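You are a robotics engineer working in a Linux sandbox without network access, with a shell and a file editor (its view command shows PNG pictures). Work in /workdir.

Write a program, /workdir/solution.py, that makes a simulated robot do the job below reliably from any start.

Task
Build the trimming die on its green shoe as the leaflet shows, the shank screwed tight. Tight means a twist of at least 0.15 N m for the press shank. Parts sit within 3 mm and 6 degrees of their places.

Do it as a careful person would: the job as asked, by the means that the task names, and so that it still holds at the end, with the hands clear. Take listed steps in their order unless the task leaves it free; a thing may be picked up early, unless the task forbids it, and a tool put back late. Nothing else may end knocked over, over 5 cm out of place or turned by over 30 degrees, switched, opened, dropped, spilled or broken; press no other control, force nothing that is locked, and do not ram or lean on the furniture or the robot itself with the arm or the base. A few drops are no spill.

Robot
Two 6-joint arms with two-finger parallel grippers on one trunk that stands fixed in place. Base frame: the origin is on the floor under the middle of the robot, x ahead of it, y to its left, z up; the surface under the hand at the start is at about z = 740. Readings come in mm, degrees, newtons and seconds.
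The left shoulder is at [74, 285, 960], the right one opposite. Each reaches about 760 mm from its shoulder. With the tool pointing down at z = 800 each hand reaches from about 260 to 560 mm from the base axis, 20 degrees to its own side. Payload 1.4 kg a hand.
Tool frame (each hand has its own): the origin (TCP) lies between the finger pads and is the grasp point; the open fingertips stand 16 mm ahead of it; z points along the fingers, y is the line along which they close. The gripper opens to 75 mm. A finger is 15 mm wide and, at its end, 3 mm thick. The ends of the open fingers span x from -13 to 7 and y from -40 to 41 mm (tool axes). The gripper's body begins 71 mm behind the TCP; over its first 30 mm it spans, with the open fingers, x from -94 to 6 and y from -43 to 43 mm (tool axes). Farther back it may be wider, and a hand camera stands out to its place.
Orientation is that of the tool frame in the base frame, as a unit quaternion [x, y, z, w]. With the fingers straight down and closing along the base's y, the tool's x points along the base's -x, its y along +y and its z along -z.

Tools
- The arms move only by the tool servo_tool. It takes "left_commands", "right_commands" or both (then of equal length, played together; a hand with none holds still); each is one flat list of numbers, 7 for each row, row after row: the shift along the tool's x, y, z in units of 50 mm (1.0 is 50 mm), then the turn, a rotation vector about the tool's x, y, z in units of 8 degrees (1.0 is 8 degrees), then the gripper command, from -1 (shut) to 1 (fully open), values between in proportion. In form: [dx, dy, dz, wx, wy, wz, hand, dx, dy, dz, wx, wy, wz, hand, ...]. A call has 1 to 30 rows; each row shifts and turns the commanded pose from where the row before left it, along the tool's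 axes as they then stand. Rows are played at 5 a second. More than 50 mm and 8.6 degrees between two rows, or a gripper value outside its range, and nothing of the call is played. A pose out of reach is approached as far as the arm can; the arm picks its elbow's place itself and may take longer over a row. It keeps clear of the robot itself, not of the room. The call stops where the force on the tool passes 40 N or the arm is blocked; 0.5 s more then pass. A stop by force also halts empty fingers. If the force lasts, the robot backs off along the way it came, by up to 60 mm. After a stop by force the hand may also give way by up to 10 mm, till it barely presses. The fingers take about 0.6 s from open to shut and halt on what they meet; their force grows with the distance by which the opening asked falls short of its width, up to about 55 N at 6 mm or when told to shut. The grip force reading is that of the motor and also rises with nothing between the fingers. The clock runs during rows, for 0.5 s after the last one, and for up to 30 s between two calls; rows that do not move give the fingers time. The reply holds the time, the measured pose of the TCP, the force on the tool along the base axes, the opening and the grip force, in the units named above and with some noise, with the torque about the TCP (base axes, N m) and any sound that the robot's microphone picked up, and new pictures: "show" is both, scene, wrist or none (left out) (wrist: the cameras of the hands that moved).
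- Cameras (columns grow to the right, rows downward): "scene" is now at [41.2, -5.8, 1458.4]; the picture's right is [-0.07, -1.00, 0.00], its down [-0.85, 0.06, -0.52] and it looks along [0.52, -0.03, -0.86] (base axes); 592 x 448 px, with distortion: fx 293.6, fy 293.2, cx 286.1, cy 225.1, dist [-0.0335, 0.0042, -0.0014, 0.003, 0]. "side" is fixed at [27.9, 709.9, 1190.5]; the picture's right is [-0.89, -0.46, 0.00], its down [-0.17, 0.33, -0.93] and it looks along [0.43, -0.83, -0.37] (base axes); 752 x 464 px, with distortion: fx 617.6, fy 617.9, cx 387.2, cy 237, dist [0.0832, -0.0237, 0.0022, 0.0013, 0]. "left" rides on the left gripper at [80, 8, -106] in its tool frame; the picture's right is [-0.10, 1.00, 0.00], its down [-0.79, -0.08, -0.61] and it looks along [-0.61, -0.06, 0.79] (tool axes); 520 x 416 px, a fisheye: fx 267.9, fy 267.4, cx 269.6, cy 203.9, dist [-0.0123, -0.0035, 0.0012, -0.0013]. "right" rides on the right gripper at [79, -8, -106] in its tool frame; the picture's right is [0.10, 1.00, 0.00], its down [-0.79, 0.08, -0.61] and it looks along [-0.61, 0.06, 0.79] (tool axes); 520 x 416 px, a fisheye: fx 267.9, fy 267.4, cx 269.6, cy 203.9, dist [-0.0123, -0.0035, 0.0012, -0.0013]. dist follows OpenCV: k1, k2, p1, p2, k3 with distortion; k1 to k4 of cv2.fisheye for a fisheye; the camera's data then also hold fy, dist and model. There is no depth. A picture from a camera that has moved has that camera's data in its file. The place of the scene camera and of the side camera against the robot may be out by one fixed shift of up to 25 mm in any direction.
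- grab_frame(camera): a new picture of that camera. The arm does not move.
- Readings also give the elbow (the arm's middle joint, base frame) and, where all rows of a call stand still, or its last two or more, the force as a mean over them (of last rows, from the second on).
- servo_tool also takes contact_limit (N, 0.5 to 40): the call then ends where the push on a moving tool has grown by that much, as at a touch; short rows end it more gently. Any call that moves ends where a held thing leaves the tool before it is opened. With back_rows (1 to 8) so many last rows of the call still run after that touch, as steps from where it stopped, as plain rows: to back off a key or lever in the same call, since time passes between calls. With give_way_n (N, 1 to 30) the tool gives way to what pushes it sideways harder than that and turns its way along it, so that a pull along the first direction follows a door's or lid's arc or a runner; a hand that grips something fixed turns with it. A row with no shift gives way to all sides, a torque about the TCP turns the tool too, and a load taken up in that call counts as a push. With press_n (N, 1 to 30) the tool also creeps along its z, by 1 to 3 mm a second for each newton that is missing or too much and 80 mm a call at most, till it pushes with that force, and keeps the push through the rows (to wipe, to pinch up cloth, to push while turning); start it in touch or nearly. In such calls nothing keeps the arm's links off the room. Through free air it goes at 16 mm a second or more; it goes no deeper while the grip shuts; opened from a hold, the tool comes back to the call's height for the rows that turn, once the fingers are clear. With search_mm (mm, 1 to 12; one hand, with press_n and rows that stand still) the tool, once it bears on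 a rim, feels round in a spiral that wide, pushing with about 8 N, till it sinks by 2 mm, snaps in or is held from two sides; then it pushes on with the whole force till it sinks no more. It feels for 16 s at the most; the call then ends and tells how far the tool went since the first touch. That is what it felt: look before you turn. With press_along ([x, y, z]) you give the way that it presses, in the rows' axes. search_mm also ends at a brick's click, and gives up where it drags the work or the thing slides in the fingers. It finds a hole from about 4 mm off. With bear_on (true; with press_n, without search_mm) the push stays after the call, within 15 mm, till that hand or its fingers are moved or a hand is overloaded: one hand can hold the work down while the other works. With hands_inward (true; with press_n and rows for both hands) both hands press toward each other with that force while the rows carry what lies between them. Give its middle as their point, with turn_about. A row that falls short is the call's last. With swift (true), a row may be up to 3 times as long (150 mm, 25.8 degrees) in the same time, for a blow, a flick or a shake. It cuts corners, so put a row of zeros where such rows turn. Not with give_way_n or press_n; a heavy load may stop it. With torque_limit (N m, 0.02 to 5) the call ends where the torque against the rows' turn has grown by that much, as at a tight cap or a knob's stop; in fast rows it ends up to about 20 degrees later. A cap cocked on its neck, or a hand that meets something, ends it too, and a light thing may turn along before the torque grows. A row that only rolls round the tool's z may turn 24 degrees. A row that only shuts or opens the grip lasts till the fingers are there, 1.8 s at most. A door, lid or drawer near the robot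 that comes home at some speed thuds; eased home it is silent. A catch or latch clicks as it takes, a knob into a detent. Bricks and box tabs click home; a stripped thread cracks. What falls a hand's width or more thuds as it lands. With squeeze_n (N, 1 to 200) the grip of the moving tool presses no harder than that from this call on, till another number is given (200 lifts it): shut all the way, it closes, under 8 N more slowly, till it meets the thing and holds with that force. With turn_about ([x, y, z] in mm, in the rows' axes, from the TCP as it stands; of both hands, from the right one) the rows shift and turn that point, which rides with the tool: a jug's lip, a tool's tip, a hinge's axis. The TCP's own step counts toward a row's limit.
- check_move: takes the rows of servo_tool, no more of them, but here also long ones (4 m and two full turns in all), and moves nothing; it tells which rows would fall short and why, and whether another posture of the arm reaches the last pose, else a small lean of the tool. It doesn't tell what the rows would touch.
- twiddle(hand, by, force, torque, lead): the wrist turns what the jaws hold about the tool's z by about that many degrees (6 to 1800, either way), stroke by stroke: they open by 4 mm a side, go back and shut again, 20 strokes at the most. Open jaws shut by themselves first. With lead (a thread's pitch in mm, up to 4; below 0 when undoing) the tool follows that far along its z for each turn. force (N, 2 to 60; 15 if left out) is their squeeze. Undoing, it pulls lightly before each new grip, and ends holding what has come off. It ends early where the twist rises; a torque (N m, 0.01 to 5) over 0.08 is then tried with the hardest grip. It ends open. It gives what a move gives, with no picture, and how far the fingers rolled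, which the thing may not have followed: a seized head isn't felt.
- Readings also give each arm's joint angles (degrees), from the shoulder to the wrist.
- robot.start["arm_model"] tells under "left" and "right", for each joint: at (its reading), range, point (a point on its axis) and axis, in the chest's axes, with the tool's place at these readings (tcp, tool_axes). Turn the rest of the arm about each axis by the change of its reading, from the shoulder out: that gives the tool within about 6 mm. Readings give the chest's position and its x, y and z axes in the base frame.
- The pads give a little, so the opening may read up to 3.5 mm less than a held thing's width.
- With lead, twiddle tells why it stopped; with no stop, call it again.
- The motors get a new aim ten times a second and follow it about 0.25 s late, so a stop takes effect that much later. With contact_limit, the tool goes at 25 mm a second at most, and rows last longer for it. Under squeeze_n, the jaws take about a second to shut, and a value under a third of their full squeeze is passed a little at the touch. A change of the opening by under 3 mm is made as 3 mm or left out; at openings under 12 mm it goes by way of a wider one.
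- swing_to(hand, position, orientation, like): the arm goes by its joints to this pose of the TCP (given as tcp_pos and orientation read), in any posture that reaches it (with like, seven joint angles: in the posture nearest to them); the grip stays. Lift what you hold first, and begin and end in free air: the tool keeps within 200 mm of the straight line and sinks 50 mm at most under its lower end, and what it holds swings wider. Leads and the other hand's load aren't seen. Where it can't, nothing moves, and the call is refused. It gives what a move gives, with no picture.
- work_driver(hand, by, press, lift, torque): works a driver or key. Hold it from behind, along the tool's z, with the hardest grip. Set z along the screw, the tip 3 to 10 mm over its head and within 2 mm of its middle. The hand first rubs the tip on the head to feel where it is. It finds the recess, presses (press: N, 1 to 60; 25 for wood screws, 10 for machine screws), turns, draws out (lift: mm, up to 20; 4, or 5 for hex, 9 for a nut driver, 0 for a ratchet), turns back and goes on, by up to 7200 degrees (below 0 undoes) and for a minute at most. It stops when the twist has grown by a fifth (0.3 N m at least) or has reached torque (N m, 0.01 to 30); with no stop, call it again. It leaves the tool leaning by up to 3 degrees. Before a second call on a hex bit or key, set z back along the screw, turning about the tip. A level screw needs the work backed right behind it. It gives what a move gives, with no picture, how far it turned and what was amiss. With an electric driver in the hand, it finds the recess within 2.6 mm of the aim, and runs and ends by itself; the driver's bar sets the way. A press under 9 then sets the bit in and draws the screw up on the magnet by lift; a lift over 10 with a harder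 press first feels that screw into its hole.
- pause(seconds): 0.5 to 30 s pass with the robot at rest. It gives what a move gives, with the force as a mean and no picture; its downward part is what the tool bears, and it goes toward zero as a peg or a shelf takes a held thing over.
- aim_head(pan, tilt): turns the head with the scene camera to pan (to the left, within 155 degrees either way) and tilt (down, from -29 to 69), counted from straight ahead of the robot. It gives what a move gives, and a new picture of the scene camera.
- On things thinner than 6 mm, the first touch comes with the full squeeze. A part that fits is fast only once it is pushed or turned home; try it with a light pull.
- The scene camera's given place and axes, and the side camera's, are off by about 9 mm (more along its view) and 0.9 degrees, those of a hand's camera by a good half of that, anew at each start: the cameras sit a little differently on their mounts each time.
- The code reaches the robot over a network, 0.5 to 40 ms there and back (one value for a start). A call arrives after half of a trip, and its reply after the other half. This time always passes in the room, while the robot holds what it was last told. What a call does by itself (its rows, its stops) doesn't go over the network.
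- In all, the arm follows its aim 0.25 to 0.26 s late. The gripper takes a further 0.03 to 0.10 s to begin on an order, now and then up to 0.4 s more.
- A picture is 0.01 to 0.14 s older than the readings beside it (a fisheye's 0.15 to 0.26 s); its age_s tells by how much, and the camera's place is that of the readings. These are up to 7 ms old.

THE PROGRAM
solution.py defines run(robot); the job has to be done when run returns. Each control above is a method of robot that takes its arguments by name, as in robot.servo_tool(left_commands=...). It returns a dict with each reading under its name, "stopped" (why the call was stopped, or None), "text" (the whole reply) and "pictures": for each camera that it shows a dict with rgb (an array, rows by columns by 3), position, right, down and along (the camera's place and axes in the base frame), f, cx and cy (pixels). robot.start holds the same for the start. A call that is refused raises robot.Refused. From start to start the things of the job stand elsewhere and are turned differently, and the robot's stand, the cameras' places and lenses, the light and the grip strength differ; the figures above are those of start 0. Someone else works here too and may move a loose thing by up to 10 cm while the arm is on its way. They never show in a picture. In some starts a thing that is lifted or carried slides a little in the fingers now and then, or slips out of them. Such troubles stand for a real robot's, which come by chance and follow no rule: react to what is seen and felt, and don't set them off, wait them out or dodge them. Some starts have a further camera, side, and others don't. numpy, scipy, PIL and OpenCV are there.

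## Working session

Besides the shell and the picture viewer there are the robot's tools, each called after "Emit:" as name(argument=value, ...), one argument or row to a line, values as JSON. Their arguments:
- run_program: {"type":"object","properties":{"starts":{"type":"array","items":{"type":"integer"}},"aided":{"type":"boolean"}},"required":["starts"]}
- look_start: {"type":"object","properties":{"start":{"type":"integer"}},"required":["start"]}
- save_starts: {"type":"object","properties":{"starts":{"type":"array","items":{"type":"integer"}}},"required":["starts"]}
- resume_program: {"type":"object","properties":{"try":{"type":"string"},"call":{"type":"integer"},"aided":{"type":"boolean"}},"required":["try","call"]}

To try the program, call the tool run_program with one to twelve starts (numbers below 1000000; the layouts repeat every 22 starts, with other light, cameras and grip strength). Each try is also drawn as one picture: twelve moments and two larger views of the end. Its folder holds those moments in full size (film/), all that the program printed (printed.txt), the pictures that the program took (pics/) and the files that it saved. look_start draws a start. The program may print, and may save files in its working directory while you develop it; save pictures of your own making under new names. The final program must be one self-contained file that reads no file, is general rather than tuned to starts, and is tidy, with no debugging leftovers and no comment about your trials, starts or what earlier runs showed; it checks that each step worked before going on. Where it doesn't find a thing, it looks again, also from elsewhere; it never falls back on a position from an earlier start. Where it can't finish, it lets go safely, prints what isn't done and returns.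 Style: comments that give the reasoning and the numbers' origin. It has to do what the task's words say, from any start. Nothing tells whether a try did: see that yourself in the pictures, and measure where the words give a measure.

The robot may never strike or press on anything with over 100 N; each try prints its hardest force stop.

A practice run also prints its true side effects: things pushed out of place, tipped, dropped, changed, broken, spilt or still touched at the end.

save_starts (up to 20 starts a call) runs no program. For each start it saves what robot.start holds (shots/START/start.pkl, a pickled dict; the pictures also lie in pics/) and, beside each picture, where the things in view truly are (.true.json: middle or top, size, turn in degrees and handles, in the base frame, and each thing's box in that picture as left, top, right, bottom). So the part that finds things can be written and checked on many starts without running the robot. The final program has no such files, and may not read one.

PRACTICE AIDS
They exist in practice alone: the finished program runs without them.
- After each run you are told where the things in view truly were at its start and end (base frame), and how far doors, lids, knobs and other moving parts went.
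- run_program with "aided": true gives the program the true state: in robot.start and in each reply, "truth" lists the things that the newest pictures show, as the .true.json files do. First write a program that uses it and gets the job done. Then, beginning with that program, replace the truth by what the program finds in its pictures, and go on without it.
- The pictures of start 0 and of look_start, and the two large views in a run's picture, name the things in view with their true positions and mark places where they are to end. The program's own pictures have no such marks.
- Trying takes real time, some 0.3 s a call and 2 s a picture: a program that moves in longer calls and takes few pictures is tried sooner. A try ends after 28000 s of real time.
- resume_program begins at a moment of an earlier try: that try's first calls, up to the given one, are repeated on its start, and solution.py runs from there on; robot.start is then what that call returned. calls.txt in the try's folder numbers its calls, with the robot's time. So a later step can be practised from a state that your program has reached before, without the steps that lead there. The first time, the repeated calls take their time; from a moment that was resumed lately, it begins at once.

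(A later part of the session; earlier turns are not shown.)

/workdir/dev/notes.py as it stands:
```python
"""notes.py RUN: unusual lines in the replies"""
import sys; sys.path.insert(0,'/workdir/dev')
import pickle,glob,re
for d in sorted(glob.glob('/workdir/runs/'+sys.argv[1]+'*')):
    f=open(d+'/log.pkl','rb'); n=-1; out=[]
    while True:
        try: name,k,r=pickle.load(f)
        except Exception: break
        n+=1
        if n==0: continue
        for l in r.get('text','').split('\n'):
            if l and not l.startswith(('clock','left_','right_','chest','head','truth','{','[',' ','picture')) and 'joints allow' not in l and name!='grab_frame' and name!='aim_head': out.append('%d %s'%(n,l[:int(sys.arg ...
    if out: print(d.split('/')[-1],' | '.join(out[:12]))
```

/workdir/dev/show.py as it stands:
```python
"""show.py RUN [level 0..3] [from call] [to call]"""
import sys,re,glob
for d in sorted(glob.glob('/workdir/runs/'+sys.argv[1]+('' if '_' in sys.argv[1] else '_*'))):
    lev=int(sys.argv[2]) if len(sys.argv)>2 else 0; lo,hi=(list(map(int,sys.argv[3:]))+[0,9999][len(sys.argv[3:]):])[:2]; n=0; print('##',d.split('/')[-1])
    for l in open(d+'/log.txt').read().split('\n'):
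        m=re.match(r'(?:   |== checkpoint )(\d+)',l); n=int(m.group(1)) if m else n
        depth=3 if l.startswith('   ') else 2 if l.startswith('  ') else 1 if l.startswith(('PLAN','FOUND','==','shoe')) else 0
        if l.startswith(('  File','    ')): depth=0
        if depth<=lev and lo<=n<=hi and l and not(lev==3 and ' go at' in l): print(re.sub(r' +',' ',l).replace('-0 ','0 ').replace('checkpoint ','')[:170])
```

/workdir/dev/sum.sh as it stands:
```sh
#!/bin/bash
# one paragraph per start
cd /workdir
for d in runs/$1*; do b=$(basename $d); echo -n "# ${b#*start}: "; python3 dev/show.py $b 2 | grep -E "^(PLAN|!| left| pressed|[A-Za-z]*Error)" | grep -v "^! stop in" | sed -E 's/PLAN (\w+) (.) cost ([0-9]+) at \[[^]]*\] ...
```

```bash
cd /workdir && dev/sum.sh 032; python3 dev/notes.py 032; python3 dev/show.py 032_start9 2 | tail -40
```

```text
# 11: |pin(r p24)0.0e0.0|pin(l p36) ! 130 the force on the tool passed its limit at 41 N |pin(l p1)0.0e0.0|pin(r p36)0.4e-0.4|pin(l p36)0.7e-0.7|block(l p18)0.6e-0.6|block(l p18)1.6e-1.6|pillar(r p29)0.0e0.0|pillar(r p48)0.8e-0.8|collar(r p18)4.8e-4.8! push home3.2e-3.23.5e-3.5! push home3.1e-3.13.9e-3.9|collar(r p42)0.4e-0.4|stripper(l p12)1.0e-1.0|spring(r p30)0.0e0.0|spring(l p36)0.0e0.0|plate(l p18)0.5 |bush(l p6)1.7e-1.7! push home1.3e-1.31.2e-1.2|bush(l p42)0.1e-0.1|punch(l p18)1.5 |shank(r t90 p30)1.0 
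# 12: |pin(r p36)0.5e-0.5|pin(r p37)0.4e-0.4|pin(r p36)0.7e-0.7|pin(r p43)0.8e0.2|block(l t12 p31)0.7e-0.7|block(l p36)1.4e-1.4|pillar(r p30)0.0e0.0|pillar(r p48)0.0e0.0|collar(r p24)0.4e-0.4|collar(l p48)0.8e-0.8|stripper(l p36)2.4e-2.4|spring(r p30)0.0e0.0|spring(r p49)0.7e-0.7|plate(l p12)0.1 |bush(l p42)1.0e0.0|bush(r p42)0.4e-0.4|punch(l p60)0.7 |shank(r t91 p31) ! 586 the press shank did not go in|shank(r t90 p36)1.4 
# 13: |pin(l p0)0.6e-0.6|pin(r p24)0.0e0.0|pin(r p36)1.2e-0.2|pin(r p36)0.1e-0.1|block(l p19)0.8e-0.8|block(l p12) ! 259 the die block did not go in|block(l p49) ! 322 the die block did not go in|block(l p0)0.5e-0.5|pillar(r p30)0.3e-0.3|pillar(r p48)0.6e-0.6|collar(r p18)4.2e-4.2! push home4.6e-4.61.6e-1.6|collar(r p42)0.0e0.0|stripper(l p18)0.3e-0.3|spring(l p30)0.3e-0.3|spring(r p30)0.0e0|plate(l p24)0.7 |bush(l p6)1.3e-1.3! push home1.0e-1.00.9e-0.9|bush(r p42)0.5e-0.5|punch(l p24)1.2 |shank(r t88 p32 to)|shank(r t88 p34)0.6 
# 14: |pin(l p1)0.1e-0.1|pin(r p24)0.0e0.0|pin(r p36)1.2e-1.2|pin(r p42)2.0e1.0! push home0.7e2.32.8e-2.8! push home2.5e-2.52.6e-2.6|block(l p18)1.5e-1.5|block(l t12 p7 to)|block(l p18) ! 328 the die block did not go in|block(l p0) ! 346 the held thing left the tool|block(l p42) ! 365 the held thing left the tool|block(l p1) ! 429 the die block did not go in|block(l p13)0.0e0.0|pillar(r p30)0.3e-0.3|pillar(r p48)0.6e-0.6|collar(l p23)0.0e0.0|collar(r p48) ! 567 the held thing left the tool|collar(l p48) ! 589 the held thing left the tool|collar(l p19)4.5e-4.5! push home3.3e-3.33.8e-3.8! push home1.0e-1.01.4e-1.4|stripper(l p18)0.1e-0.1|spring(r p30)0.1e-0.1|spring(l p30)0.3e-0.3|plate(l p6)0.1 |bush(r p42)2.1e-0.1! push home2.1e-0.10.3e-0.3|bush(l p42)1.0e0.0|punch(l p30) ! 833 the punch is stuck above its seat|punch(r p35)1.2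 |shank(r t88 p5)1.3 
# 7: |pin(l p1)0.5e-0.5|pin(l p23)3.9e-0.9! push home1.3e1.72.2e-2.2! push home0.0e0.02.5e-2.5|pin(r p37)0.9e-0.9|pin(r p43)1.0e-1.0|block(l p18)0.7e-0.7|block(l t16 p27)1.3e-1.3|pillar(r p30)0.0e0.0|pillar(r p48)0.0e0.0|collar(r p36)3.5e-3.5! push home2.8e-2.84.0e-4.0! push home4.8e-4.83.7e-3.7|collar(r p48)0.3e-0.3|stripper(l p12)0.4e-0.4|spring(l p30)0.2e-0.2|spring(r p29)0.4e-0.4|plate(l p12)0.9 |bush(l t9 p3)2.2e-2.2! push home1.4e-1.4|bush(r t66 p25)0.1e-0.1|punch(l p13)0.8 |shank(l t88 p22)3.4 ! push home1.4 2.2 
# 9: |pin(r p0) ! 78 the held thing left the tool|pin(r p1)2.6e-2.6! push home0.6e-0.62.5e-2.5! push home1.9e-1.90.7e-0.7|pin(r p24)0.0e0.0|pin(r p23)0.0e1.0|pin(r p37)0.3e-0.3|block(r p18)1.1e-1.1|block(l t13 p24 to)|block(r p18)0.8e-0.8|pillar(r p30)0.1e-0.1|pillar(r p29)0.0e0.0|collar(r p24)1.1e-1.1|collar(r p48)0.3e-0.3|stripper(l p48)0.8e-0.8|spring(r p30)0.0e0.0|spring(r p29)0.0e0.0|plate(l p48) ! 500 the held thing left the tool|plate(l p48) ! 529 the punch plate is stuck above its seat ! 534 out of reach ! 536 out of reach ! 538 out of reach ! 540 out of reach ! 542 out of reach ! 544 out of reach! GAVE UP out of reach
032_start11 129 stops so far: 1, the hardest at 41 N | 129 stopped in row 5 (left hand): the force on the tool passed its limit a | 130 stops so far: 1, the hardest at 41 N | 131 stops so far: 1, the hardest at 41 N | 132 stops so far: 1, the hardest at 41 N | 133 stops so far: 1, the hardest at 41 N | 134 stops so far: 1, the hardest at 41 N | 135 stops so far: 1, the hardest at 41 N | 136 stops so far: 1, the hardest at 41 N | 138 stops so far: 1, the hardest at 41 N | 139 stops so far: 1, the hardest at 41 N | 140 stops so far: 1, the hardest at 41 N
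032_start14 345 stopped in row 6 (left hand): the held thing left the tool; the comman | 364 stopped in row 6 (left hand): the held thing left the tool; the comman | 566 stopped in row 5 (right hand): the held thing left the tool; the comma | 588 stopped in row 6 (left hand): the held thing left the tool; the comman
032_start9 77 stopped in row 8 (right hand): the held thing left the tool; the comma | 499 stopped in row 5 (left hand): the held thing left the tool; the comman | 533 left hand out of reach, approached as far as the arm can: row 13 (row  | 535 left hand out of reach, approached as far as the arm can: row 1 (row 1 | 537 left hand out of reach, approached as far as the arm can: row 1 (row 1 | 539 left hand out of reach, approached as far as the arm can: row 1 (row 1 | 541 left hand out of reach, approached as far as the arm can: row 1 (row 1 | 543 left hand out of reach, approached as far as the arm can: row 1 (row 1 | 545 left hand out of reach, approached as far as the arm can: row 1 (row 1
 fit check_hold spring pic 74 shoe 0.84/41x score 0.57/49 moved [0.6 -1.1 0.6 4.1 2.7 0.0] TRUE[-2.9 -2.4 -0.1] tilt 1/5
 held check_hold spring TRUE[-1.7 -1.8 0.5] tilt 1/0
 hold step [0.0 0.0 0.0 0.0 0.0 0.0]
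 guide pic 75 score 0.57 proud -0.3
 left 0.0 TRUE[-0.5 -1.0 0.0] tilt 0/0
== 489 plate t=828
PLAN plate l cost 12 at [523 239 765] tilt 0 grip [-3 0 6] pitch 48/48 seat
 fit pick plate pic 76 shoe 0.55/85 score 0.54/163 moved [1.2 0.3 0.5 -0.1 -0.2 -0.1]
 shut gap 45.7 of 46.0 []
 fit lifted plate pic 77 shoe 0.00/0x score 0.49/143 moved [-0.3 0.1 -0.1 0.3 0.2 0.0]
 held lifted plate 
! stop in go 500 stopped in row 5 (left hand): the held thing left the tool; the commanded pose is now the measured one
! TROUBLE 500 the arm did not get there: stopped in row 5 (left hand): the held thing left the tool; the commanded pose is now the measured one
FOUND plate 1.05[527 229 765]t0
== 512 plate t=869
PLAN plate l cost 15 at [527 229 765] tilt 0 grip [-3 0 6] pitch 48/48 seat
 fit pick plate pic 78 shoe 0.59/85 score 0.57/163 moved [0.6 0.0 0.3 0.1 0 0.0]
 shut gap 45.7 of 46.0 []
 fit lifted plate pic 79 shoe 0.00/0x score 0.48/144 moved [-0.1 0.1 0.3 0.1 0.0 -0.1]
 held lifted plate 
 fit check_hold plate pic 80 shoe 0.30/10x score 0.21/141 moved [1.1 -0.1 -0.4 -0.2 -2.8 1.3]
 held check_hold plate 
 fit check_hold plate pic 81 shoe 0.30/10x score 0.45/146 moved [-1.3 0.7 -6.9 -0.2 0.5 0.3]
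 held check_hold plate 
 hold step [0.0 0.0 0.0 0.0 0.0 0.0]
! TROUBLE 529 the punch plate is stuck above its seat
! stop in go 534 out of reach
! TROUBLE 534 the arm did not get there: out of reach
! stop in put_aside 536 out of reach
! TROUBLE 536 the arm did not get there: out of reach
! stop in put_aside 538 out of reach
! TROUBLE 538 the arm did not get there: out of reach
! stop in put_aside 540 out of reach
! TROUBLE 540 the arm did not get there: out of reach
! stop in put_aside 542 out of reach
! TROUBLE 542 the arm did not get there: out of reach
! stop in put_aside 544 out of reach
! TROUBLE 544 the arm did not get there: out of reach
! stop in put_aside 546 out of reach
! GAVE UP the arm did not get there: out of reach
```

```bash
cd /workdir && cat src/c_arm.py; cat dev/tr.py
```

```text
# ---------------------------------------------------------------------------
# The gripper, in its tool frame. The fingertips and the body are from the robot's
# description; the outline of the fingers and the camera's bracket are from pictures.
# ---------------------------------------------------------------------------

TIP, WIDE_OPEN = 16.0, 75.0
FINGER = np.array([(TIP, -5, 2.2), (-13, -27, 7.5), (-50, -77, 23.1), (-64, -98, 23.1)])  # z, -x end, thickness
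FINGER_EDGE = 7.0  # its +x end, which faces the camera
HAND = np.array([box((-98, 8), (-46, 46), (-170, -58)), box((0, 102), (-22, 22), (-134, -104))])


def finger_corners(gap, side):
    return np.array([[(x, side * (gap / 2 + t), z) for x in (FINGER_EDGE, end) for t in (0, thick)]
                     for z, end, thick in FINGER])


def finger_shape(gap):
    """The edges that the hand's camera sees against the room: outer side, inner slope and tip."""
    rows = []
    for side in (-1, 1):
        c = finger_corners(gap, side)
        for a, b in ((c[0, 1], c[1, 1]), (c[1, 1], c[2, 1]), (c[0, 2], 0.2 * c[0, 2] + 0.8 * c[1, 2])):
            rows.append(edge_rows(np.linspace(a, b, 14)[2:-2], unit(b - a), (1, 0, 0), (0, side, 0), SHARP))
        tip = np.linspace(c[0, 0], c[0, 1], 6)[1:-1] - 2.1 * UP  # its corner is rounded off
        rows.append(edge_rows(tip, (0, 1, 0), (1, 0, 0), (0, 0, 1), SHARP))
    return Shape(rows, [])


def camera_mount(side):
    """The hand camera's nominal pose in the tool frame, as the pictures' data give it."""
    return shift(79.5, 7.4 * side, -106.1) @ rz(5.6 * side) @ ry(-37.76) @ rz(90)


def mask_gripper(shot, mount, gap):
    """Takes the hand's own fingers and body out of a shot, with 2 pixels to spare."""
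    pieces = [c[i:i + 2].reshape(-1, 3) for c in (finger_corners(gap, -1), finger_corners(gap, 1)) for i in range(3)]
    pieces += [np.array([(x, y, z) for x in (-90, 9) for y in (y0, y0 + 25) for z in (-60, -170)])
               for y0 in range(-50, 50, 25)]
    own = np.zeros_like(shot.free)
    for points in pieces:
        points = np.r_[points, ((points[:, None] + points) / 2).reshape(-1, 3)]
        uv = shot.lens(carry(inv(mount), points))
        cv2.fillConvexPoly(own, cv2.convexHull(np.round(uv).astype(np.int32)), 1)
    shot.free[cv2.dilate(own, np.ones((5, 5))) > 0] = 0
    rows, columns = np.indices(own.shape)
    shot.free[np.hypot(columns - shot.centre[0], rows - shot.centre[1]) > LENS_CIRCLE * shot.focus[0]] = 0


LENS_CIRCLE = 1.0  # radians from the view's middle to the black corners of a fisheye picture

# ---------------------------------------------------------------------------
# Calibration. The hand lies degrees away from where the motors read it, so one Kalman
# filter learns both arms' errors from pictures of the shoe, whose place it learns too.
# ---------------------------------------------------------------------------

# For each arm, six numbers of each kind. The means and sigmas come from fitting this model
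# to pictures of the shoe from all over the bench.
ARM_ERRORS = (
    ([0] * 6, [0.9, 0.7, 0.7, 2.5, 2.5, 2.8]),                                     # joint offsets
    ([0] * 6, [0.03, 0.03, 0.04, 0.05, 0.05, 0.05]),                               # the rest, at this posture
    ([0, 0.035, 0, 0.26, 0.2, 0], [0.001, 0.025, 0.035, 0.08, 0.07, 0.1]),         # sag, degrees a N m
    ([-0.15, -0.04, 0, 0.01, -0.04, -0.03], [0.03] * 6),                           # play, by way of travel
    ([0, 0.27, 0.17, 0.08, 0.08, 0], [0.001, 0.001, 0.001, 0.05, 0.05, 0.06]),     # play, by side of the weight
    ([0] * 6, [3, 3, 6, 0.006, 0.006, 0.006]),                                     # the camera on its mount
    ([0, 0, 3, 0, -0.009, 0], [8, 4, 3, 0.006, 0.006, 0.0001]),                    # the arm on the trunk
)
PER_ARM = 6 * len(ARM_ERRORS)
POSTURE_MEMORY = 40.0  # degrees of joint travel over which the "rest" is forgotten
SHOT_NOISE = spread(0.12, 0.12, 0.12, 0.04, 0.04, 0.04)  # of a camera's pose, from rounded readings


class Calibration:
    def __init__(self):
        means, sigmas = (np.tile(np.ravel([e[i] for e in ARM_ERRORS]), 2) for i in (0, 1))
        self.x, self.P = np.r_[means, 0.0, 0.0, 0.0], np.diag(np.r_[sigmas, 1, 1, 1] ** 2)

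    @staticmethod
    def block(side, kind):
        first = (0 if side > 0 else PER_ARM) + 6 * kind
        return slice(first, first + 6)

    def error(self, side, causes):
        """True joint angles less the read ones, given what each of the first five kinds goes with."""
        return sum(self.x[self.block(side, k)] * cause for k, cause in enumerate(causes))

    def mount(self, side):
        return camera_mount(side) @ step_pose(self.x[self.block(side, 5)])

    def stand(self, side):
        """Takes the frame in which the arm reads its pose to the room's."""
        return shift(*arm_base(side)) @ step_pose(self.x[self.block(side, 6)]) @ shift(*-arm_base(side))

    def camera(self, side, q, causes):
        return self.stand(side) @ tool_pose(side, q + self.error(side, causes)) @ self.mount(side)

    def shoe(self):
        return shift(*self.x[-3:-1], SHOE_TOP) @ rz(self.x[-1])

    def set_shoe(self, T, mm, degrees):
        self.x[-3:] = *T[:2, 3], heading(T[:3, 0])
        self.P[-3:], self.P[:, -3:] = 0, 0
        self.P[-3:, -3:] = np.diag([mm, mm, degrees]) ** 2

    def travelled(self, side, degrees):
        rest, keep = self.block(side, 1), math.exp(-degrees / POSTURE_MEMORY)
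        self.x[rest] *= keep
        self.P[rest] *= keep
        self.P[:, rest] *= keep
        self.P[rest, rest] += (1 - keep ** 2) * np.diag(ARM_ERRORS[1][1]) ** 2

    def camera_slopes(self, side, q, causes):
        """The camera's step, in its own axes, for a unit of each state."""
        G = np.zeros((6, len(self.x)))
        J = step_in(inv(self.mount(side))) @ jacobian(side, q + self.error(side, causes))
        for k, cause in enumerate(causes):
            G[:, self.block(side, k)] = J * cause
        G[:, self.block(side, 5)] = np.eye(6)
        G[:, self.block(side, 6)] = step_in(inv(self.camera(side, q, causes)) @ shift(*arm_base(side)))
        return G

    def learn(self, fit, G, noise):
        """Takes in a fit whose shape steps by G for a unit of each state, unless it is too strange."""
        change, P, surprise = kalman(self.P, fit.rows @ G, fit.values,
                                     np.eye(len(fit.rows)) + fit.rows @ noise @ fit.rows.T)
        if surprise < 40:
            self.x, self.P = self.x + change, P
        return surprise < 40

    def learn_from_shoe(self, shot, blockers=()):
        to_shoe = step_in(inv(self.shoe()) @ shot.T)
        G = -to_shoe @ self.camera_slopes(*shot.taken)
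        G[:2, -3:-1], G[5, -1] = self.shoe()[:2, :2].T, np.pi / 180
        noise = to_shoe @ SHOT_NOISE @ to_shoe.T
        fit = Fit([shot], SHOE, self.shoe(), G @ self.P @ G.T + noise, blockers)
        fit.used = fit.score > 0.4 and fit.count > 50 and self.learn(fit, G, noise)
        shot.T = self.camera(*shot.taken)
        return fit

    def learn_from_fingers(self, arm, shot):
        mount = self.mount(arm.side)
        G = np.zeros((6, len(self.x)))
        G[:, self.block(arm.side, 5)] = -step_in(mount)
        noise = spread(0.4, 0.15, 0.4, 0.3, 0.3, 0.3)
        fit = Fit([Shot(shot.picture, np.eye(4))], finger_shape(arm.gap), inv(mount), G @ self.P @ G.T + noise)
        return fit.score > 0.5 and self.learn(fit, G, noise)


# ---------------------------------------------------------------------------
# Moving an arm
# ---------------------------------------------------------------------------

# The joints are springs with friction. These figures come from comparing commands with readings.
GIVE = np.degrees([1 / 80, 1 / 80, 1 / 80, 1 / 10, 1 / 10, 1 / 10])  # degrees for a N m
FLEX = np.array([0, 0.04, 0.03, 0.26, 0.2, 0.2])  # and so many more in the gears, which the motors cannot read
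LAG = np.array([0.27, 0.21, 0.2, 0.35, 0.45, 0.42])  # degrees by which a moving joint trails its command
LAG_BY_LOAD = np.array([0, 0.055, 0.05, 0.07, 0.07, 0])  # and so many more for each N m that it bears
STILL = np.array([0.03, 0.06, 0.06, 0.08, 0.1, 0.15])  # joint moves too small to be worth making
ROW_MM, ROW_DEGREES, ROWS_PER_CALL = 44.0, 7.6, 30  # a little under the limits of servo_tool
ROW_NEWTONS = 3.0  # a push that grows faster throws the joints through their play with a knock
ROW_UNITS = np.repeat([50.0, math.radians(8)], 3)


class Arm:
    def __init__(self, robot, name, calibration):
        self.robot, self.name, self.side, self.calibration = robot, name, SIDES[name], calibration
        self.q, self.grip, self.stop = None, 1.0, None
        self.load = (0.0, np.zeros(3))  # newtons that pull the tool down (a push counts below 0), and where
        self.borne = 0.0  # those of them that the command allows for so far
        self.way = np.zeros(6)  # for each joint, which way it last ran
        self.lag = LAG.copy()
        self.doubt = np.tile(np.diag([0.3, 0.08]) ** 2, (6, 1, 1))  # covariance of each joint's aim and lag
        self.read(robot.start)
        self.aim = self.q.copy()  # the joint angles of the commanded pose, which is never reported

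    def read(self, reply):
        reading = lambda key: np.array(reply[f"{self.name}_{key}"], float)
        T = pose(Rotation.from_quat(reading("orientation")).as_matrix(), reading("tcp_pos"))
        q = np.delete(reading("joint angles"), 2)
        # The pose and the joint angles are both rounded; blend them by their precision.
        J, miss = jacobian(self.side, q), step_of(inv(tool_pose(self.side, q)) @ T)
        q = q + kalman(0.04 ** 2 * np.eye(6), J, miss, spread(0.1, 0.1, 0.1, 0.07, 0.07, 0.07))[0]
        if self.q is not None:
            self.calibration.travelled(self.side, norm(q - self.q))
        self.q, self.reply = q, reply
        self.gap, self.force = float(reading("finger_gap")), reading("ft_force")

    def strain(self, q, way, newtons):
        """What the calibration's errors go with, how far a load bends the gears, and how far the command has to lead the joints."""
        extra = joint_torques(self.side, q, [(6, newtons, self.load[1])])
        own = joint_torques(self.side, q, LINK_WEIGHTS)
        lead = way * (self.lag + LAG_BY_LOAD * abs(own + extra)) - GIVE * extra
        leaning = np.tanh((own + extra) / (1, 0.8, 0.5, 0.1, 0.06, 0.03))
        return np.array([np.ones(6), np.ones(6), own, way, leaning]), FLEX * extra, lead

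    def state(self):
        causes, flex, _ = self.strain(self.q, self.way, self.borne)
        return self.side, self.q + flex, causes

    def joints(self):
        side, q, causes = self.state()
        return q + self.calibration.error(side, causes)

    def links(self, q):
        stand = self.calibration.stand(self.side)
        return [stand @ F for F in links(self.side, q)]

    def joints_for(self, T):
        return joints_for(self.side, inv(self.calibration.stand(self.side)) @ T)

    def tool(self):
        return self.links(self.joints())[6]

    def play(self, aims, rest=0, **options):
        """Sends one row for each set of commanded joint angles, then rows that stand still."""
        poses = tool_pose(self.side, np.vstack([self.aim, *aims]))
        rows = []
        for whole in inv(poses[:-1]) @ poses[1:]:
            step = step_of(whole)
            count = math.ceil(max(norm(step[:3]) / 49.5, math.degrees(norm(step[3:])) / 8.5, 0.1))
            parts = steps_poses(np.linspace(0, step, count + 1))
            rows += [np.r_[step_of(part) / ROW_UNITS, self.grip] for part in inv(parts[:-1]) @ parts[1:]]
        rows += [np.r_[np.zeros(6), self.grip]] * rest
        for first in range(0, len(rows), ROWS_PER_CALL):
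            commands = np.ravel(rows[first:first + ROWS_PER_CALL]).tolist()
            self.read(self.robot.servo_tool(**{f"{self.name}_commands": commands}, **options))
            if self.reply["stopped"] or any("out of reach" in key for key in self.reply):
                self.stop = self.reply["stopped"] or "out of reach"
                self.read(self.robot.pause(seconds=1.0))
                self.aim, self.borne, self.doubt[:, 0, 0] = self.q.copy(), 0.0, 9  # the robot now aims near where it stands
                return False
        self.aim = np.array(aims[-1]) if len(aims) else self.aim
        return True

    def follow(self, path, pace=1.0, rest=0, free=True, **options):
        """Moves along straight lines between true joint angles, at that share of the top speed."""
        path = np.vstack([self.joints(), *path])
        fine = np.vstack([path[:1]] + [np.linspace(a, b, 13)[1:] for a, b in zip(path, path[1:])])
        poses = tool_pose(self.side, fine)
        steps = inv(poses[:-1]) @ poses[1:]
        length = np.r_[0, np.cumsum(np.maximum(norm(steps[:, :3, 3]) / ROW_MM, np.degrees(
            Rotation.from_matrix(steps[:, :3, :3]).magnitude()) / ROW_DEGREES) + 1e-9)]
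        # Short rows at both ends keep the arm from overshooting and leave room for the lag.
        count = math.ceil(max(length[-1] / pace + 1.3, abs(self.load[0] - self.borne) / ROW_NEWTONS))
        speeds = np.minimum(1, np.minimum(0.4 + 0.4 * np.arange(count), 0.3 + 0.35 * np.arange(count)[::-1]) / pace)
        marks = np.cumsum(speeds) / speeds.sum() * length[-1]
        way, turned, aims, run = self.way, path[0], [], np.zeros(6)
        for q in np.array([np.interp(marks, length, column) for column in fine.T]).T:
            turning = abs(q - turned) > STILL
            run = np.where(turning, np.where(np.sign(q - turned) == way, run, 0) + abs(q - turned), run)
            way, turned = np.where(turning, np.sign(q - turned), way), np.where(turning, q, turned)
            self.borne += np.clip(self.load[0] - self.borne, -ROW_NEWTONS, ROW_NEWTONS)
            causes, flex, lead = self.strain(q, way, self.borne)
            aims.append(q - self.calibration.error(self.side, causes) - flex + lead)
        done = self.play(aims, rest, **options)
        self.way = way
        self.doubt += np.diag([0.02, 0.003]) ** 2 * (1 + norm(path[-1] - path[0]))
        if done and free and rest:
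            self.learn_lead(path[-1] - self.joints(), run > 0.5)
        return done

    def learn_lead(self, miss, ran):
        """In free air a joint that has run some way ends on its mark, and any other within its lag of it."""
        for j in range(6):
            H, noise = ([1, self.way[j]], 0.2) if ran[j] else ([1, 0], 0.7)
            if abs(miss[j]) > 1.5:
                self.doubt[j, 0, 0] += miss[j] ** 2
            change, self.doubt[j], _ = kalman(self.doubt[j], np.array([H]), miss[[j]], noise ** 2)
            self.aim[j] -= change[0]
            self.lag[j] += change[1]

    def glide(self, T, pace=1.0, rest=0, **options):
        """Moves the tool along a straight line."""
        start = self.tool()
        step = step_of(inv(start) @ T)
        count = math.ceil(norm(step[:3]) / 15 + 0.01)
        path = self.joints_for(start @ steps_poses(np.linspace(0, step, count + 1)[1:]))
        self.stop = "out of reach"
        return np.isfinite(path).all() and self.follow(path, pace, rest, **options)

    def reach(self, T, pace, tolerance=2.0):
        """Glides to a pose in free air, and puts right a miss across the fingers."""
        for _ in range(4):
            if not self.glide(T, pace, 2):
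                return False
            if norm(carry(inv(T), self.tool()[:3, 3])[:2]) < tolerance:
                break
            miss = 0.6 * np.clip(self.joints_for(T) - self.joints(), -1, 1)
            self.aim -= miss
            self.doubt[:, 0, 0] += miss ** 2
        return True

    def set_opening(self, gap):
        """The fingers follow with the next rows."""
        self.grip = float(np.clip(2 * gap / WIDE_OPEN - 1, -1, 1))

    def shoot(self):
        picture = self.robot.grab_frame(camera=self.name)["pictures"][self.name]
        shot = Shot(picture, self.calibration.camera(*self.state()))
        shot.taken = self.state()
        mask_gripper(shot, self.calibration.mount(self.side), self.gap)
        return shot
"""Logging by wrapping methods (development only)."""
from ck import *
import sol,inspect,ck
JOB=[None]; OFF=np.zeros(3)
def wrap(cls,name,after=None,before=None):
    f=getattr(cls,name)
    def g(*a,**k):
        if before: before(*a,**k)
        r=f(*a,**k)
        if after: after(r,*a,**k)
        return r
    setattr(cls,name,g)
def fmt(v,n=1): return '['+' '.join(('%.*f'%(n,x)).replace('-0.0','0') if abs(x)<.05 and n==1 else '%.*f'%(n,x) for x in np.ravel(v))+']'
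def roomstep(A,B):
    """B less A, along the room's axes"""
    return np.r_[B[:3,3]-A[:3,3],np.degrees(Rotation.from_matrix(B[:3,:3]@A[:3,:3].T).as_rotvec())]
def caller():
    f=sys._getframe(2)
    while f and not(f.f_code.co_filename.endswith('sol.py') and f.f_code.co_name not in('glide','follow','bring','<lambda>','<genexpr>','<listcomp>','sight','look','must')): f=f.f_back
    return f.f_code.co_name if f else ''
short=lambda k:k.name.split()[0 if k is STRIPPER else -1]
def true_near(job,kind,T):
    name={'punch':'trimming punch'}.get(kind.name,kind.name); tt=[t for t in job.robot.last.get('truth',[]) if t['name']==name]
    if not tt: return ''
    t=min(tt,key=lambda t:norm(t['centre']-T[:3,3])); d=t['centre']-T[:3,3]
    o=[t['centre']-job.calibration.shoe()[:3,3] for t in job.robot.last.get('truth',[]) if t['name']=='die shoe']
    if o: OFF[:2]=o[0][:2]
    return ' TRUE%s tilt %d/%.0f'%(fmt(d-OFF),t['tilt'],angle(T[:3,2],UP)) if norm(d)<150 else ''
def after_follow(r,a,path,pace=1.,rest=0,free=True,**k):
    job=JOB[0]; H=job.in_hand if job and job.held else np.eye(4); T=a.tool()@H; goal=a.links(np.array(path[-1]))[6]@H
    S=inv(a.calibration.shoe())
    log('   %d'%(ck.BASE+a.robot.n),a.name[0],caller(),'at',fmt((S@T)[:3,3]),'miss',fmt(roomstep(S@goal,S@T)),'load %.0f'%a.load[0],'F',fmt(a.force,0),'gap %.1f'%a.gap,'' if r else 'STOP '+str(a.stop))
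    if not r: log('! stop in',caller(),ck.BASE+a.robot.n,a.stop)
wrap(Arm,'follow',after_follow)
def after_sight(f,job,part,shots,cov):
    shot=shots[-1]; c=caller()
    if c=='find_on_guide': return
    n=overlay(shot,[(part.kind.shape,f.T,job.things(part),(255,0,255))],c); S=inv(job.calibration.shoe())
    log('  fit',c,short(part.kind),'pic',n,'shoe %.2f/%d%s'%(shot.shoe.score,shot.shoe.count,'' if shot.shoe.used else 'x'),'score %.2f/%d'%(f.score,f.count),'moved',fmt(roomstep(S@part.T,S@f.T))+true_near(job,part.kind,f.T))
    if c in('check_hold','lifted'): log('  held',c,short(part.kind),true_near(job,part.kind,part.T))
    os.makedirs('fits',exist_ok=True); pickle.dump((c,part.kind.name,shot.picture,shot.T,shot.free,part.T,cov,job.things(part),f.T,f.score,[t for t in job.robot.last.get('truth',[])],job.arm.tool(),OFF),open('fits/%03d.pkl'%n,'wb'))
wrap(Job,'sight',after_sight)
def after_plan(m,job,kind):
    if m is None: return log('PLAN',short(kind),'none')
    G=kind.grips[m.grip]; u=m.source; T=u.poses[u.like(m.grip)]@G
    log('PLAN',short(kind),m.source.arm.name[0],'cost %.0f'%m.cost,'at',fmt(m.part.T[:3,3],0),'tilt %.0f'%angle(m.part.T[:3,2],UP),'grip',fmt(G[:3,3],0),'pitch %.0f/%.0f'%(angle(T[:3,2],-UP),angle(G[:3,2],-UP)),'seat' if m.target.seat is not None else 'to '+fmt(m.target.poses[0][:3,3],0))
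wrap(Job,'plan',after_plan)
wrap(Job,'step',before=lambda job,kind:save(job,short(kind)))
wrap(Job,'tighten',before=lambda job,*a:save(job,'tighten'))
wrap(Job,'recover',before=lambda job,t:log('! TROUBLE',ck.BASE+job.robot.n,t))
wrap(Job,'shut_on',lambda r,job,w,*a:log('  shut gap %.1f of %.1f'%(job.arm.gap,w),fmt(getattr(job,'stroke',[]),2)))
wrap(Job,'check_hold',lambda r,job:log('  hold step',fmt(np.r_[r[2][:3],np.degrees(r[2][3:])])) if r else 0)
wrap(Job,'check_seat',lambda r,job,p:log('  left %.1f'%p.proud,true_near(job,p.kind,p.T)))
wrap(Job,'push_home',before=lambda job,p:log('! push home'))
def after_guide(r,job,part,seat,shots):
    T=job.calibration.shoe()@seat@shift(z=r[1]); n=overlay(shots[-1],[(part.kind.shape,T,job.things(part),(255,0,255))],'guide'); log('  guide pic',n,'score %.2f proud %.1f'%r)
wrap(Job,'find_on_guide',after_guide)
def after_add(found,job,sv,kind,*a):
    tr=truth(start_no()%22) if not job.robot.last.get('truth') or len(sv.shots)>20 else job.robot.last['truth']; out=[]
    for p in found:
        d=[t['centre']-p.T[:3,3] for t in tr if t['name']==kind.name]
        out.append('%.2f'%p.fit.rank+fmt(p.T[:3,3],0)+'t%.0f'%angle(p.T[:3,2],UP)+('e%.0f'%norm(np.array(d)).min() if d else ''))
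    log('FOUND',short(kind),*out)
wrap(Bench,'add_parts',after_add)
```

```bash
cd /workdir && cat dev/held.py; for s in 9 14 13; do echo "#### $s"; python3 dev/show.py 032_start$s 2 | grep -E "check_hold|TROUBLE" | grep -v "^ held" | sed -E 's/ fit check_hold //; s/shoe [^ ]+ //; s/pic //' | awk '{ if ($0 ~ /TROUBLE/) print substr($0,1,90); else if (n++%2==0) a=$1" "$2" "$4; else print a, "|", $4, $6,$7,$8,$9,$10,$11,$12,$13,$14,$15,$16}'; done
```

```text
import sys,re,glob,numpy as np
for d in sorted(glob.glob('/workdir/runs/'+sys.argv[1]+'*')):
    out=[]; a=None
    for l in open(d+'/log.txt'):
        m=re.match(r'  held (\w+) (\w+) +TRUE\[(.*)\] tilt (\d+)/(\d+)',l)
        if not m: continue
        v=np.array(m[3].split(),float); t=int(m[4])-int(m[5])
        if m[1]=='lifted': a=(v,t)
        elif a is not None:
            if np.linalg.norm(v)>float(sys.argv[2]) or abs(t)>3: out.append('%s lifted z%.0f t%d -> %s t%d'%(m[2],a[0][2],a[1],m[3],t))
            a=None
    print(d[-7:],'; '.join(out))
#### 9
! TROUBLE 78 the arm did not get there: stopped in row 8 (right hand): the held thing left
pin 4 0.59/23 | 0.59/23 [-1.0 -0.4 -1.6 0.3 -0.9 0] TRUE[-0.9 0.5 1.7] tilt 1/1
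pin 13 0.55/15 | 0.58/14 [0.6 -0.6 -4.2 0.2 -1.2 -0.1] TRUE[-1.2 0.1 4.1] tilt 1/1
pin 18 0.65/14 | 0.67/16 [-1.9 -1.2 -1.4 -3.1 3.2 -0.1] TRUE[0.5 0.6 2.7] tilt 2/4
pin 23 0.48/32 | 0.55/30 [0.1 -0.8 0.1 -1.3 -0.9 0] TRUE[-0.2 0.4 -0.4] tilt 1/2
block 28 0.51/78 | 0.54/80 [0.9 0.6 -0.3 0.9 -0.7 -1.3] TRUE[0.3 -1.2 -0.4] tilt 0/1
block 33 0.66/82 | 0.67/81 [-0.3 0.2 -1.3 -1.7 0.4 -0.8] TRUE[0.5 0.6 -1.9] tilt 2/2
block 38 0.55/86 | 0.52/87 [0 -0.1 0.2 -0.2 0.1 0.6] TRUE[-0.6 0.4 -1.5] tilt 1/0
pillar 43 0.57/66 | 0.64/64 [-0.1 0.5 5.6 -2.4 -1.1 0] TRUE[1.7 0.4 -3.9] tilt 1/3
pillar 48 0.62/70 | 0.61/70 [-0.1 -0.6 2.8 0.3 1.0 0.0] TRUE[1.3 1.5 -1.5] tilt 0/1
collar 53 0.73/42 | 0.73/41 [0.4 -0.2 0.8 -0.1 0.9 0.0] TRUE[-1.1 0.0 -0.7] tilt 0/1
collar 58 0.64/49 | 0.72/46 [-7.2 4.4 2.2 2.2 3.1 0] TRUE[3.0 5.0 -2.5] tilt 1/4
stripper 63 0.52/139 | 0.49/138 [-1.5 -0.1 0.7 -0.1 0.6 0.5] TRUE[-0.4 0.1 -1.1] tilt 0/1
spring 68 0.58/48 | 0.57/49 [-0.4 0.8 0.5 0.1 0.9 0] TRUE[-1.2 0.2 -0.2] tilt 1/1
spring 73 0.59/48 | 0.57/49 [0.6 -1.1 0.6 4.1 2.7 0.0] TRUE[-2.9 -2.4 -0.1] tilt 1/5
! TROUBLE 500 the arm did not get there: stopped in row 5 (left hand): the held thing left
plate 80 0.21/141 | 0.45/146 [-1.3 0.7 -6.9 -0.2 0.5 0.3]     
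! TROUBLE 529 the punch plate is stuck above its seat
! TROUBLE 534 the arm did not get there: out of reach
! TROUBLE 536 the arm did not get there: out of reach
! TROUBLE 538 the arm did not get there: out of reach
! TROUBLE 540 the arm did not get there: out of reach
! TROUBLE 542 the arm did not get there: out of reach
! TROUBLE 544 the arm did not get there: out of reach
#### 14
pin 3 0.66/24 | 0.69/24 [1.4 -0.8 4.0 0.6 1.0 0.0] TRUE[-0.6 -1.0 -3.0] tilt 0/2
pin 8 0.48/16 | 0.40/14 [0.5 0.3 -9.3 1.6 -2.4 0] TRUE[0 1.2 9.8] tilt 1/3
pin 13 0.56/32 | 0.56/31 [1.3 -0.9 0.2 1.3 1.5 0.1] TRUE[-0.7 -1.2 -0.5] tilt 1/2
pin 18 0.45/31 | 0.44/33 [1.1 -0.6 -3.0 -8.8 -10.0 0.0] TRUE[-1.1 -2.0 3.1] tilt 0/13
block 27 0.61/85 | 0.61/85 [-0.5 0.4 -0.2 0.2 0.4 0.2] TRUE[0.5 1.4 0] tilt 0/1
block 32 0.62/82 | 0.62/82 [0.1 0.1 0.6 -0.6 0.9 2.0] TRUE[0.6 -1.3 -2.0] tilt 1/1
block 37 0.53/80 | 0.57/80 [0 0.3 1.6 0.1 -0.7 1.1] TRUE[-0.1 -0.1 -1.1] tilt 1/1
! TROUBLE 328 the die block did not go in
block 39 0.57/80 | 0.57/80 [2.4 -0.2 -0.4 -1.0 -0.9 0.8] TRUE[0.2 -2.9 -0.3] tilt 2/1
! TROUBLE 346 the arm did not get there: stopped in row 6 (left hand): the held thing left
! TROUBLE 365 the arm did not get there: stopped in row 6 (left hand): the held thing left
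block 46 0.47/88 | 0.48/89 [0.3 -0.1 -0.7 0.1 -1.2 -2.3] TRUE[-0.1 -0.8 -0.1] tilt 1/1
! TROUBLE 429 the die block did not go in
block 48 0.54/84 | 0.60/87 [3.9 0.4 -3.6 -0.3 -0.5 -0.4] TRUE[-0.8 -1.5 -0.9] tilt 1/1
block 53 0.54/85 | 0.53/68 [2.8 0 -0.2 -0.1 -3.4 -0.1] TRUE[0.8 -1.5 -1.1] tilt 0/4
pillar 58 0.60/67 | 0.65/65 [-0.8 0.8 5.8 -1.4 -1.7 0] TRUE[2.8 1.8 -4.0] tilt 1/2
pillar 63 0.68/54 | 0.68/54 [1.5 -1.1 1.0 -2.9 -3.8 0] TRUE[0.6 -0.2 -0.8] tilt 0/4
collar 68 0.71/42 | 0.71/42 [0.4 -0.1 -1.1 0.0 1.8 0] TRUE[-1.5 -0.5 0.3] tilt 1/2
! TROUBLE 567 the arm did not get there: stopped in row 5 (right hand): the held thing lef
! TROUBLE 589 the arm did not get there: stopped in row 6 (left hand): the held thing left
collar 76 0.73/43 | 0.72/43 [0.3 0 -1.3 -0.1 -0.6 0.0] TRUE[-1.2 -0.1 0.8] tilt 1/1
stripper 85 0.43/134 | 0.46/126 [1.2 -0.3 1.4 0 1.4 0.1] TRUE[-2.4 -0.4 -1.9] tilt 1/1
spring 90 0.77/47 | 0.78/47 [0.3 -0.2 0.7 -0.1 -0.2 0.0] TRUE[0.1 -0.3 -0.6] tilt 0/0
spring 95 0.53/48 | 0.52/49 [0.4 0.5 1.2 1.3 -0.4 0.0] TRUE[-0.5 -0.9 -1.2] tilt 1/1
plate 100 0.60/102 | 0.59/102 [-0.1 0 0 -0.3 0.2 0]     
bush 105 0.55/58 | 0.52/60 [1.9 -1.6 0.7 0.7 0.7 0.1] TRUE[-2.5 -2.3 0.0] tilt 1/1
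bush 112 0.56/58 | 0.56/59 [-0.5 -1.4 0.8 0.2 0.6 0] TRUE[-2.4 0.1 -0.8] tilt 1/1
punch 117 0.43/84 | 0.59/86 [-0.9 -0.2 -6.5 0 -0.6 -0.1]     
! TROUBLE 833 the punch is stuck above its seat
punch 119 0.41/84 | 0.59/86 [0.1 -0.6 -5.9 0 0 -0.2]     
punch 124 0.51/77 | 0.52/77 [-0.3 -0.5 0 -0.9 -0.2 -0.6]     
shank 129 0.57/36 | 0.55/36 [0.8 -0.1 0.5 -0.1 -3.1 0]     
#### 13
pin 3 0.46/25 | 0.46/25 [-1.5 1.0 2.9 -0.1 -0.3 0.0] TRUE[0.8 0.6 -2.5] tilt 0/1
pin 8 0.58/19 | 0.66/19 [-3.6 -1.3 -10.1 -1.9 7.5 -0.1] TRUE[-2.4 5.1 10.6] tilt 0/8
pin 13 0.52/32 | 0.53/32 [-0.8 1.3 3.1 0.2 0.0 0] TRUE[1.7 0.6 -3.3] tilt 1/0
pin 18 0.46/32 | 0.47/34 [-0.2 0 0.8 -2.6 -2.8 -0.1] TRUE[0.7 1.2 -1.4] tilt 0/3
block 23 0.64/85 | 0.65/85 [-1.0 0.4 -0.4 -0.2 0.3 0.8] TRUE[0.8 1.0 0.6] tilt 1/0
block 28 0.56/89 | 0.54/89 [-0.3 0 -0.4 0 0 -0.8] TRUE[-0.5 0.3 -0.8] tilt 1/0
! TROUBLE 259 the die block did not go in
block 30 0.55/87 | 0.53/91 [0.1 0.3 -0.2 0.5 -0.1 -1.5] TRUE[0.2 -0.7 -2.2] tilt 0/1
block 35 0.61/74 | 0.52/83 [-3.0 0.3 -9.2 -0.4 -8.9 0.5] TRUE[-0.2 4.2 8.5] tilt 0/9
! TROUBLE 322 the die block did not go in
block 37 0.55/79 | 0.61/26 [-1.2 0.6 2.5 -0.6 -1.3 0.2] TRUE[1.3 -1.0 -4.8] tilt 1/1
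block 42 0.64/87 | 0.64/87 [-0.7 0.4 0.8 0 -1.0 -0.7] TRUE[0.3 0.1 -0.9] tilt 1/1
pillar 47 0.54/69 | 0.63/66 [-0.5 0.7 5.1 -1.2 -2.0 0] TRUE[1.7 2.4 -4.4] tilt 0/2
pillar 52 0.51/55 | 0.54/56 [5.1 -4.0 3.8 -5.1 -6.4 0.0] TRUE[-2.9 -4.2 -1.1] tilt 0/8
collar 57 0.72/40 | 0.73/43 [-0.1 -0.1 -2.2 -0.1 -0.9 0] TRUE[-1.2 -0.3 -0.2] tilt 0/1
collar 64 0.69/48 | 0.70/47 [0.1 0.1 -0.8 -0.1 -0.4 0] TRUE[-0.9 -0.8 2.4] tilt 0/1
stripper 69 0.49/124 | 0.50/124 [-0.2 -0.1 -0.8 -0.1 0.0 0] TRUE[-0.4 -0.5 -0.1] tilt 1/1
spring 74 0.68/49 | 0.70/49 [-0.5 -2.1 1.0 0.4 0.2 0] TRUE[-1.0 0.0 -0.3] tilt 1/1
spring 79 0.70/49 | 0.69/49 [-0.7 0.7 0.5 0.3 1.1 0] TRUE[-0.5 -0.5 -1.4] tilt 1/2
plate 84 0.57/132 | 0.60/130 [0.8 0 -0.3 0.2 -0.2 0.3]     
bush 89 0.64/51 | 0.67/46 [0.3 -0.7 0.4 -0.6 -1.2 0.1] TRUE[-0.4 -0.4 -2.1] tilt 1/1
bush 96 0.52/58 | 0.54/59 [1.2 -1.8 -0.1 0.6 0.0 0.0] TRUE[-3.2 -2.2 0.1] tilt 0/0
punch 101 0.65/81 | 0.66/81 [-1.4 -0.1 -1.1 0.1 -0.2 0]     
shank 106 0.58/62 | 0.58/65 [1.0 0.4 0.7 0.5 -1.8 -0.1]     
shank 111 0.42/50 | 0.41/52 [-0.5 1.4 0.9 -1.5 -0.5 0.1]     
```

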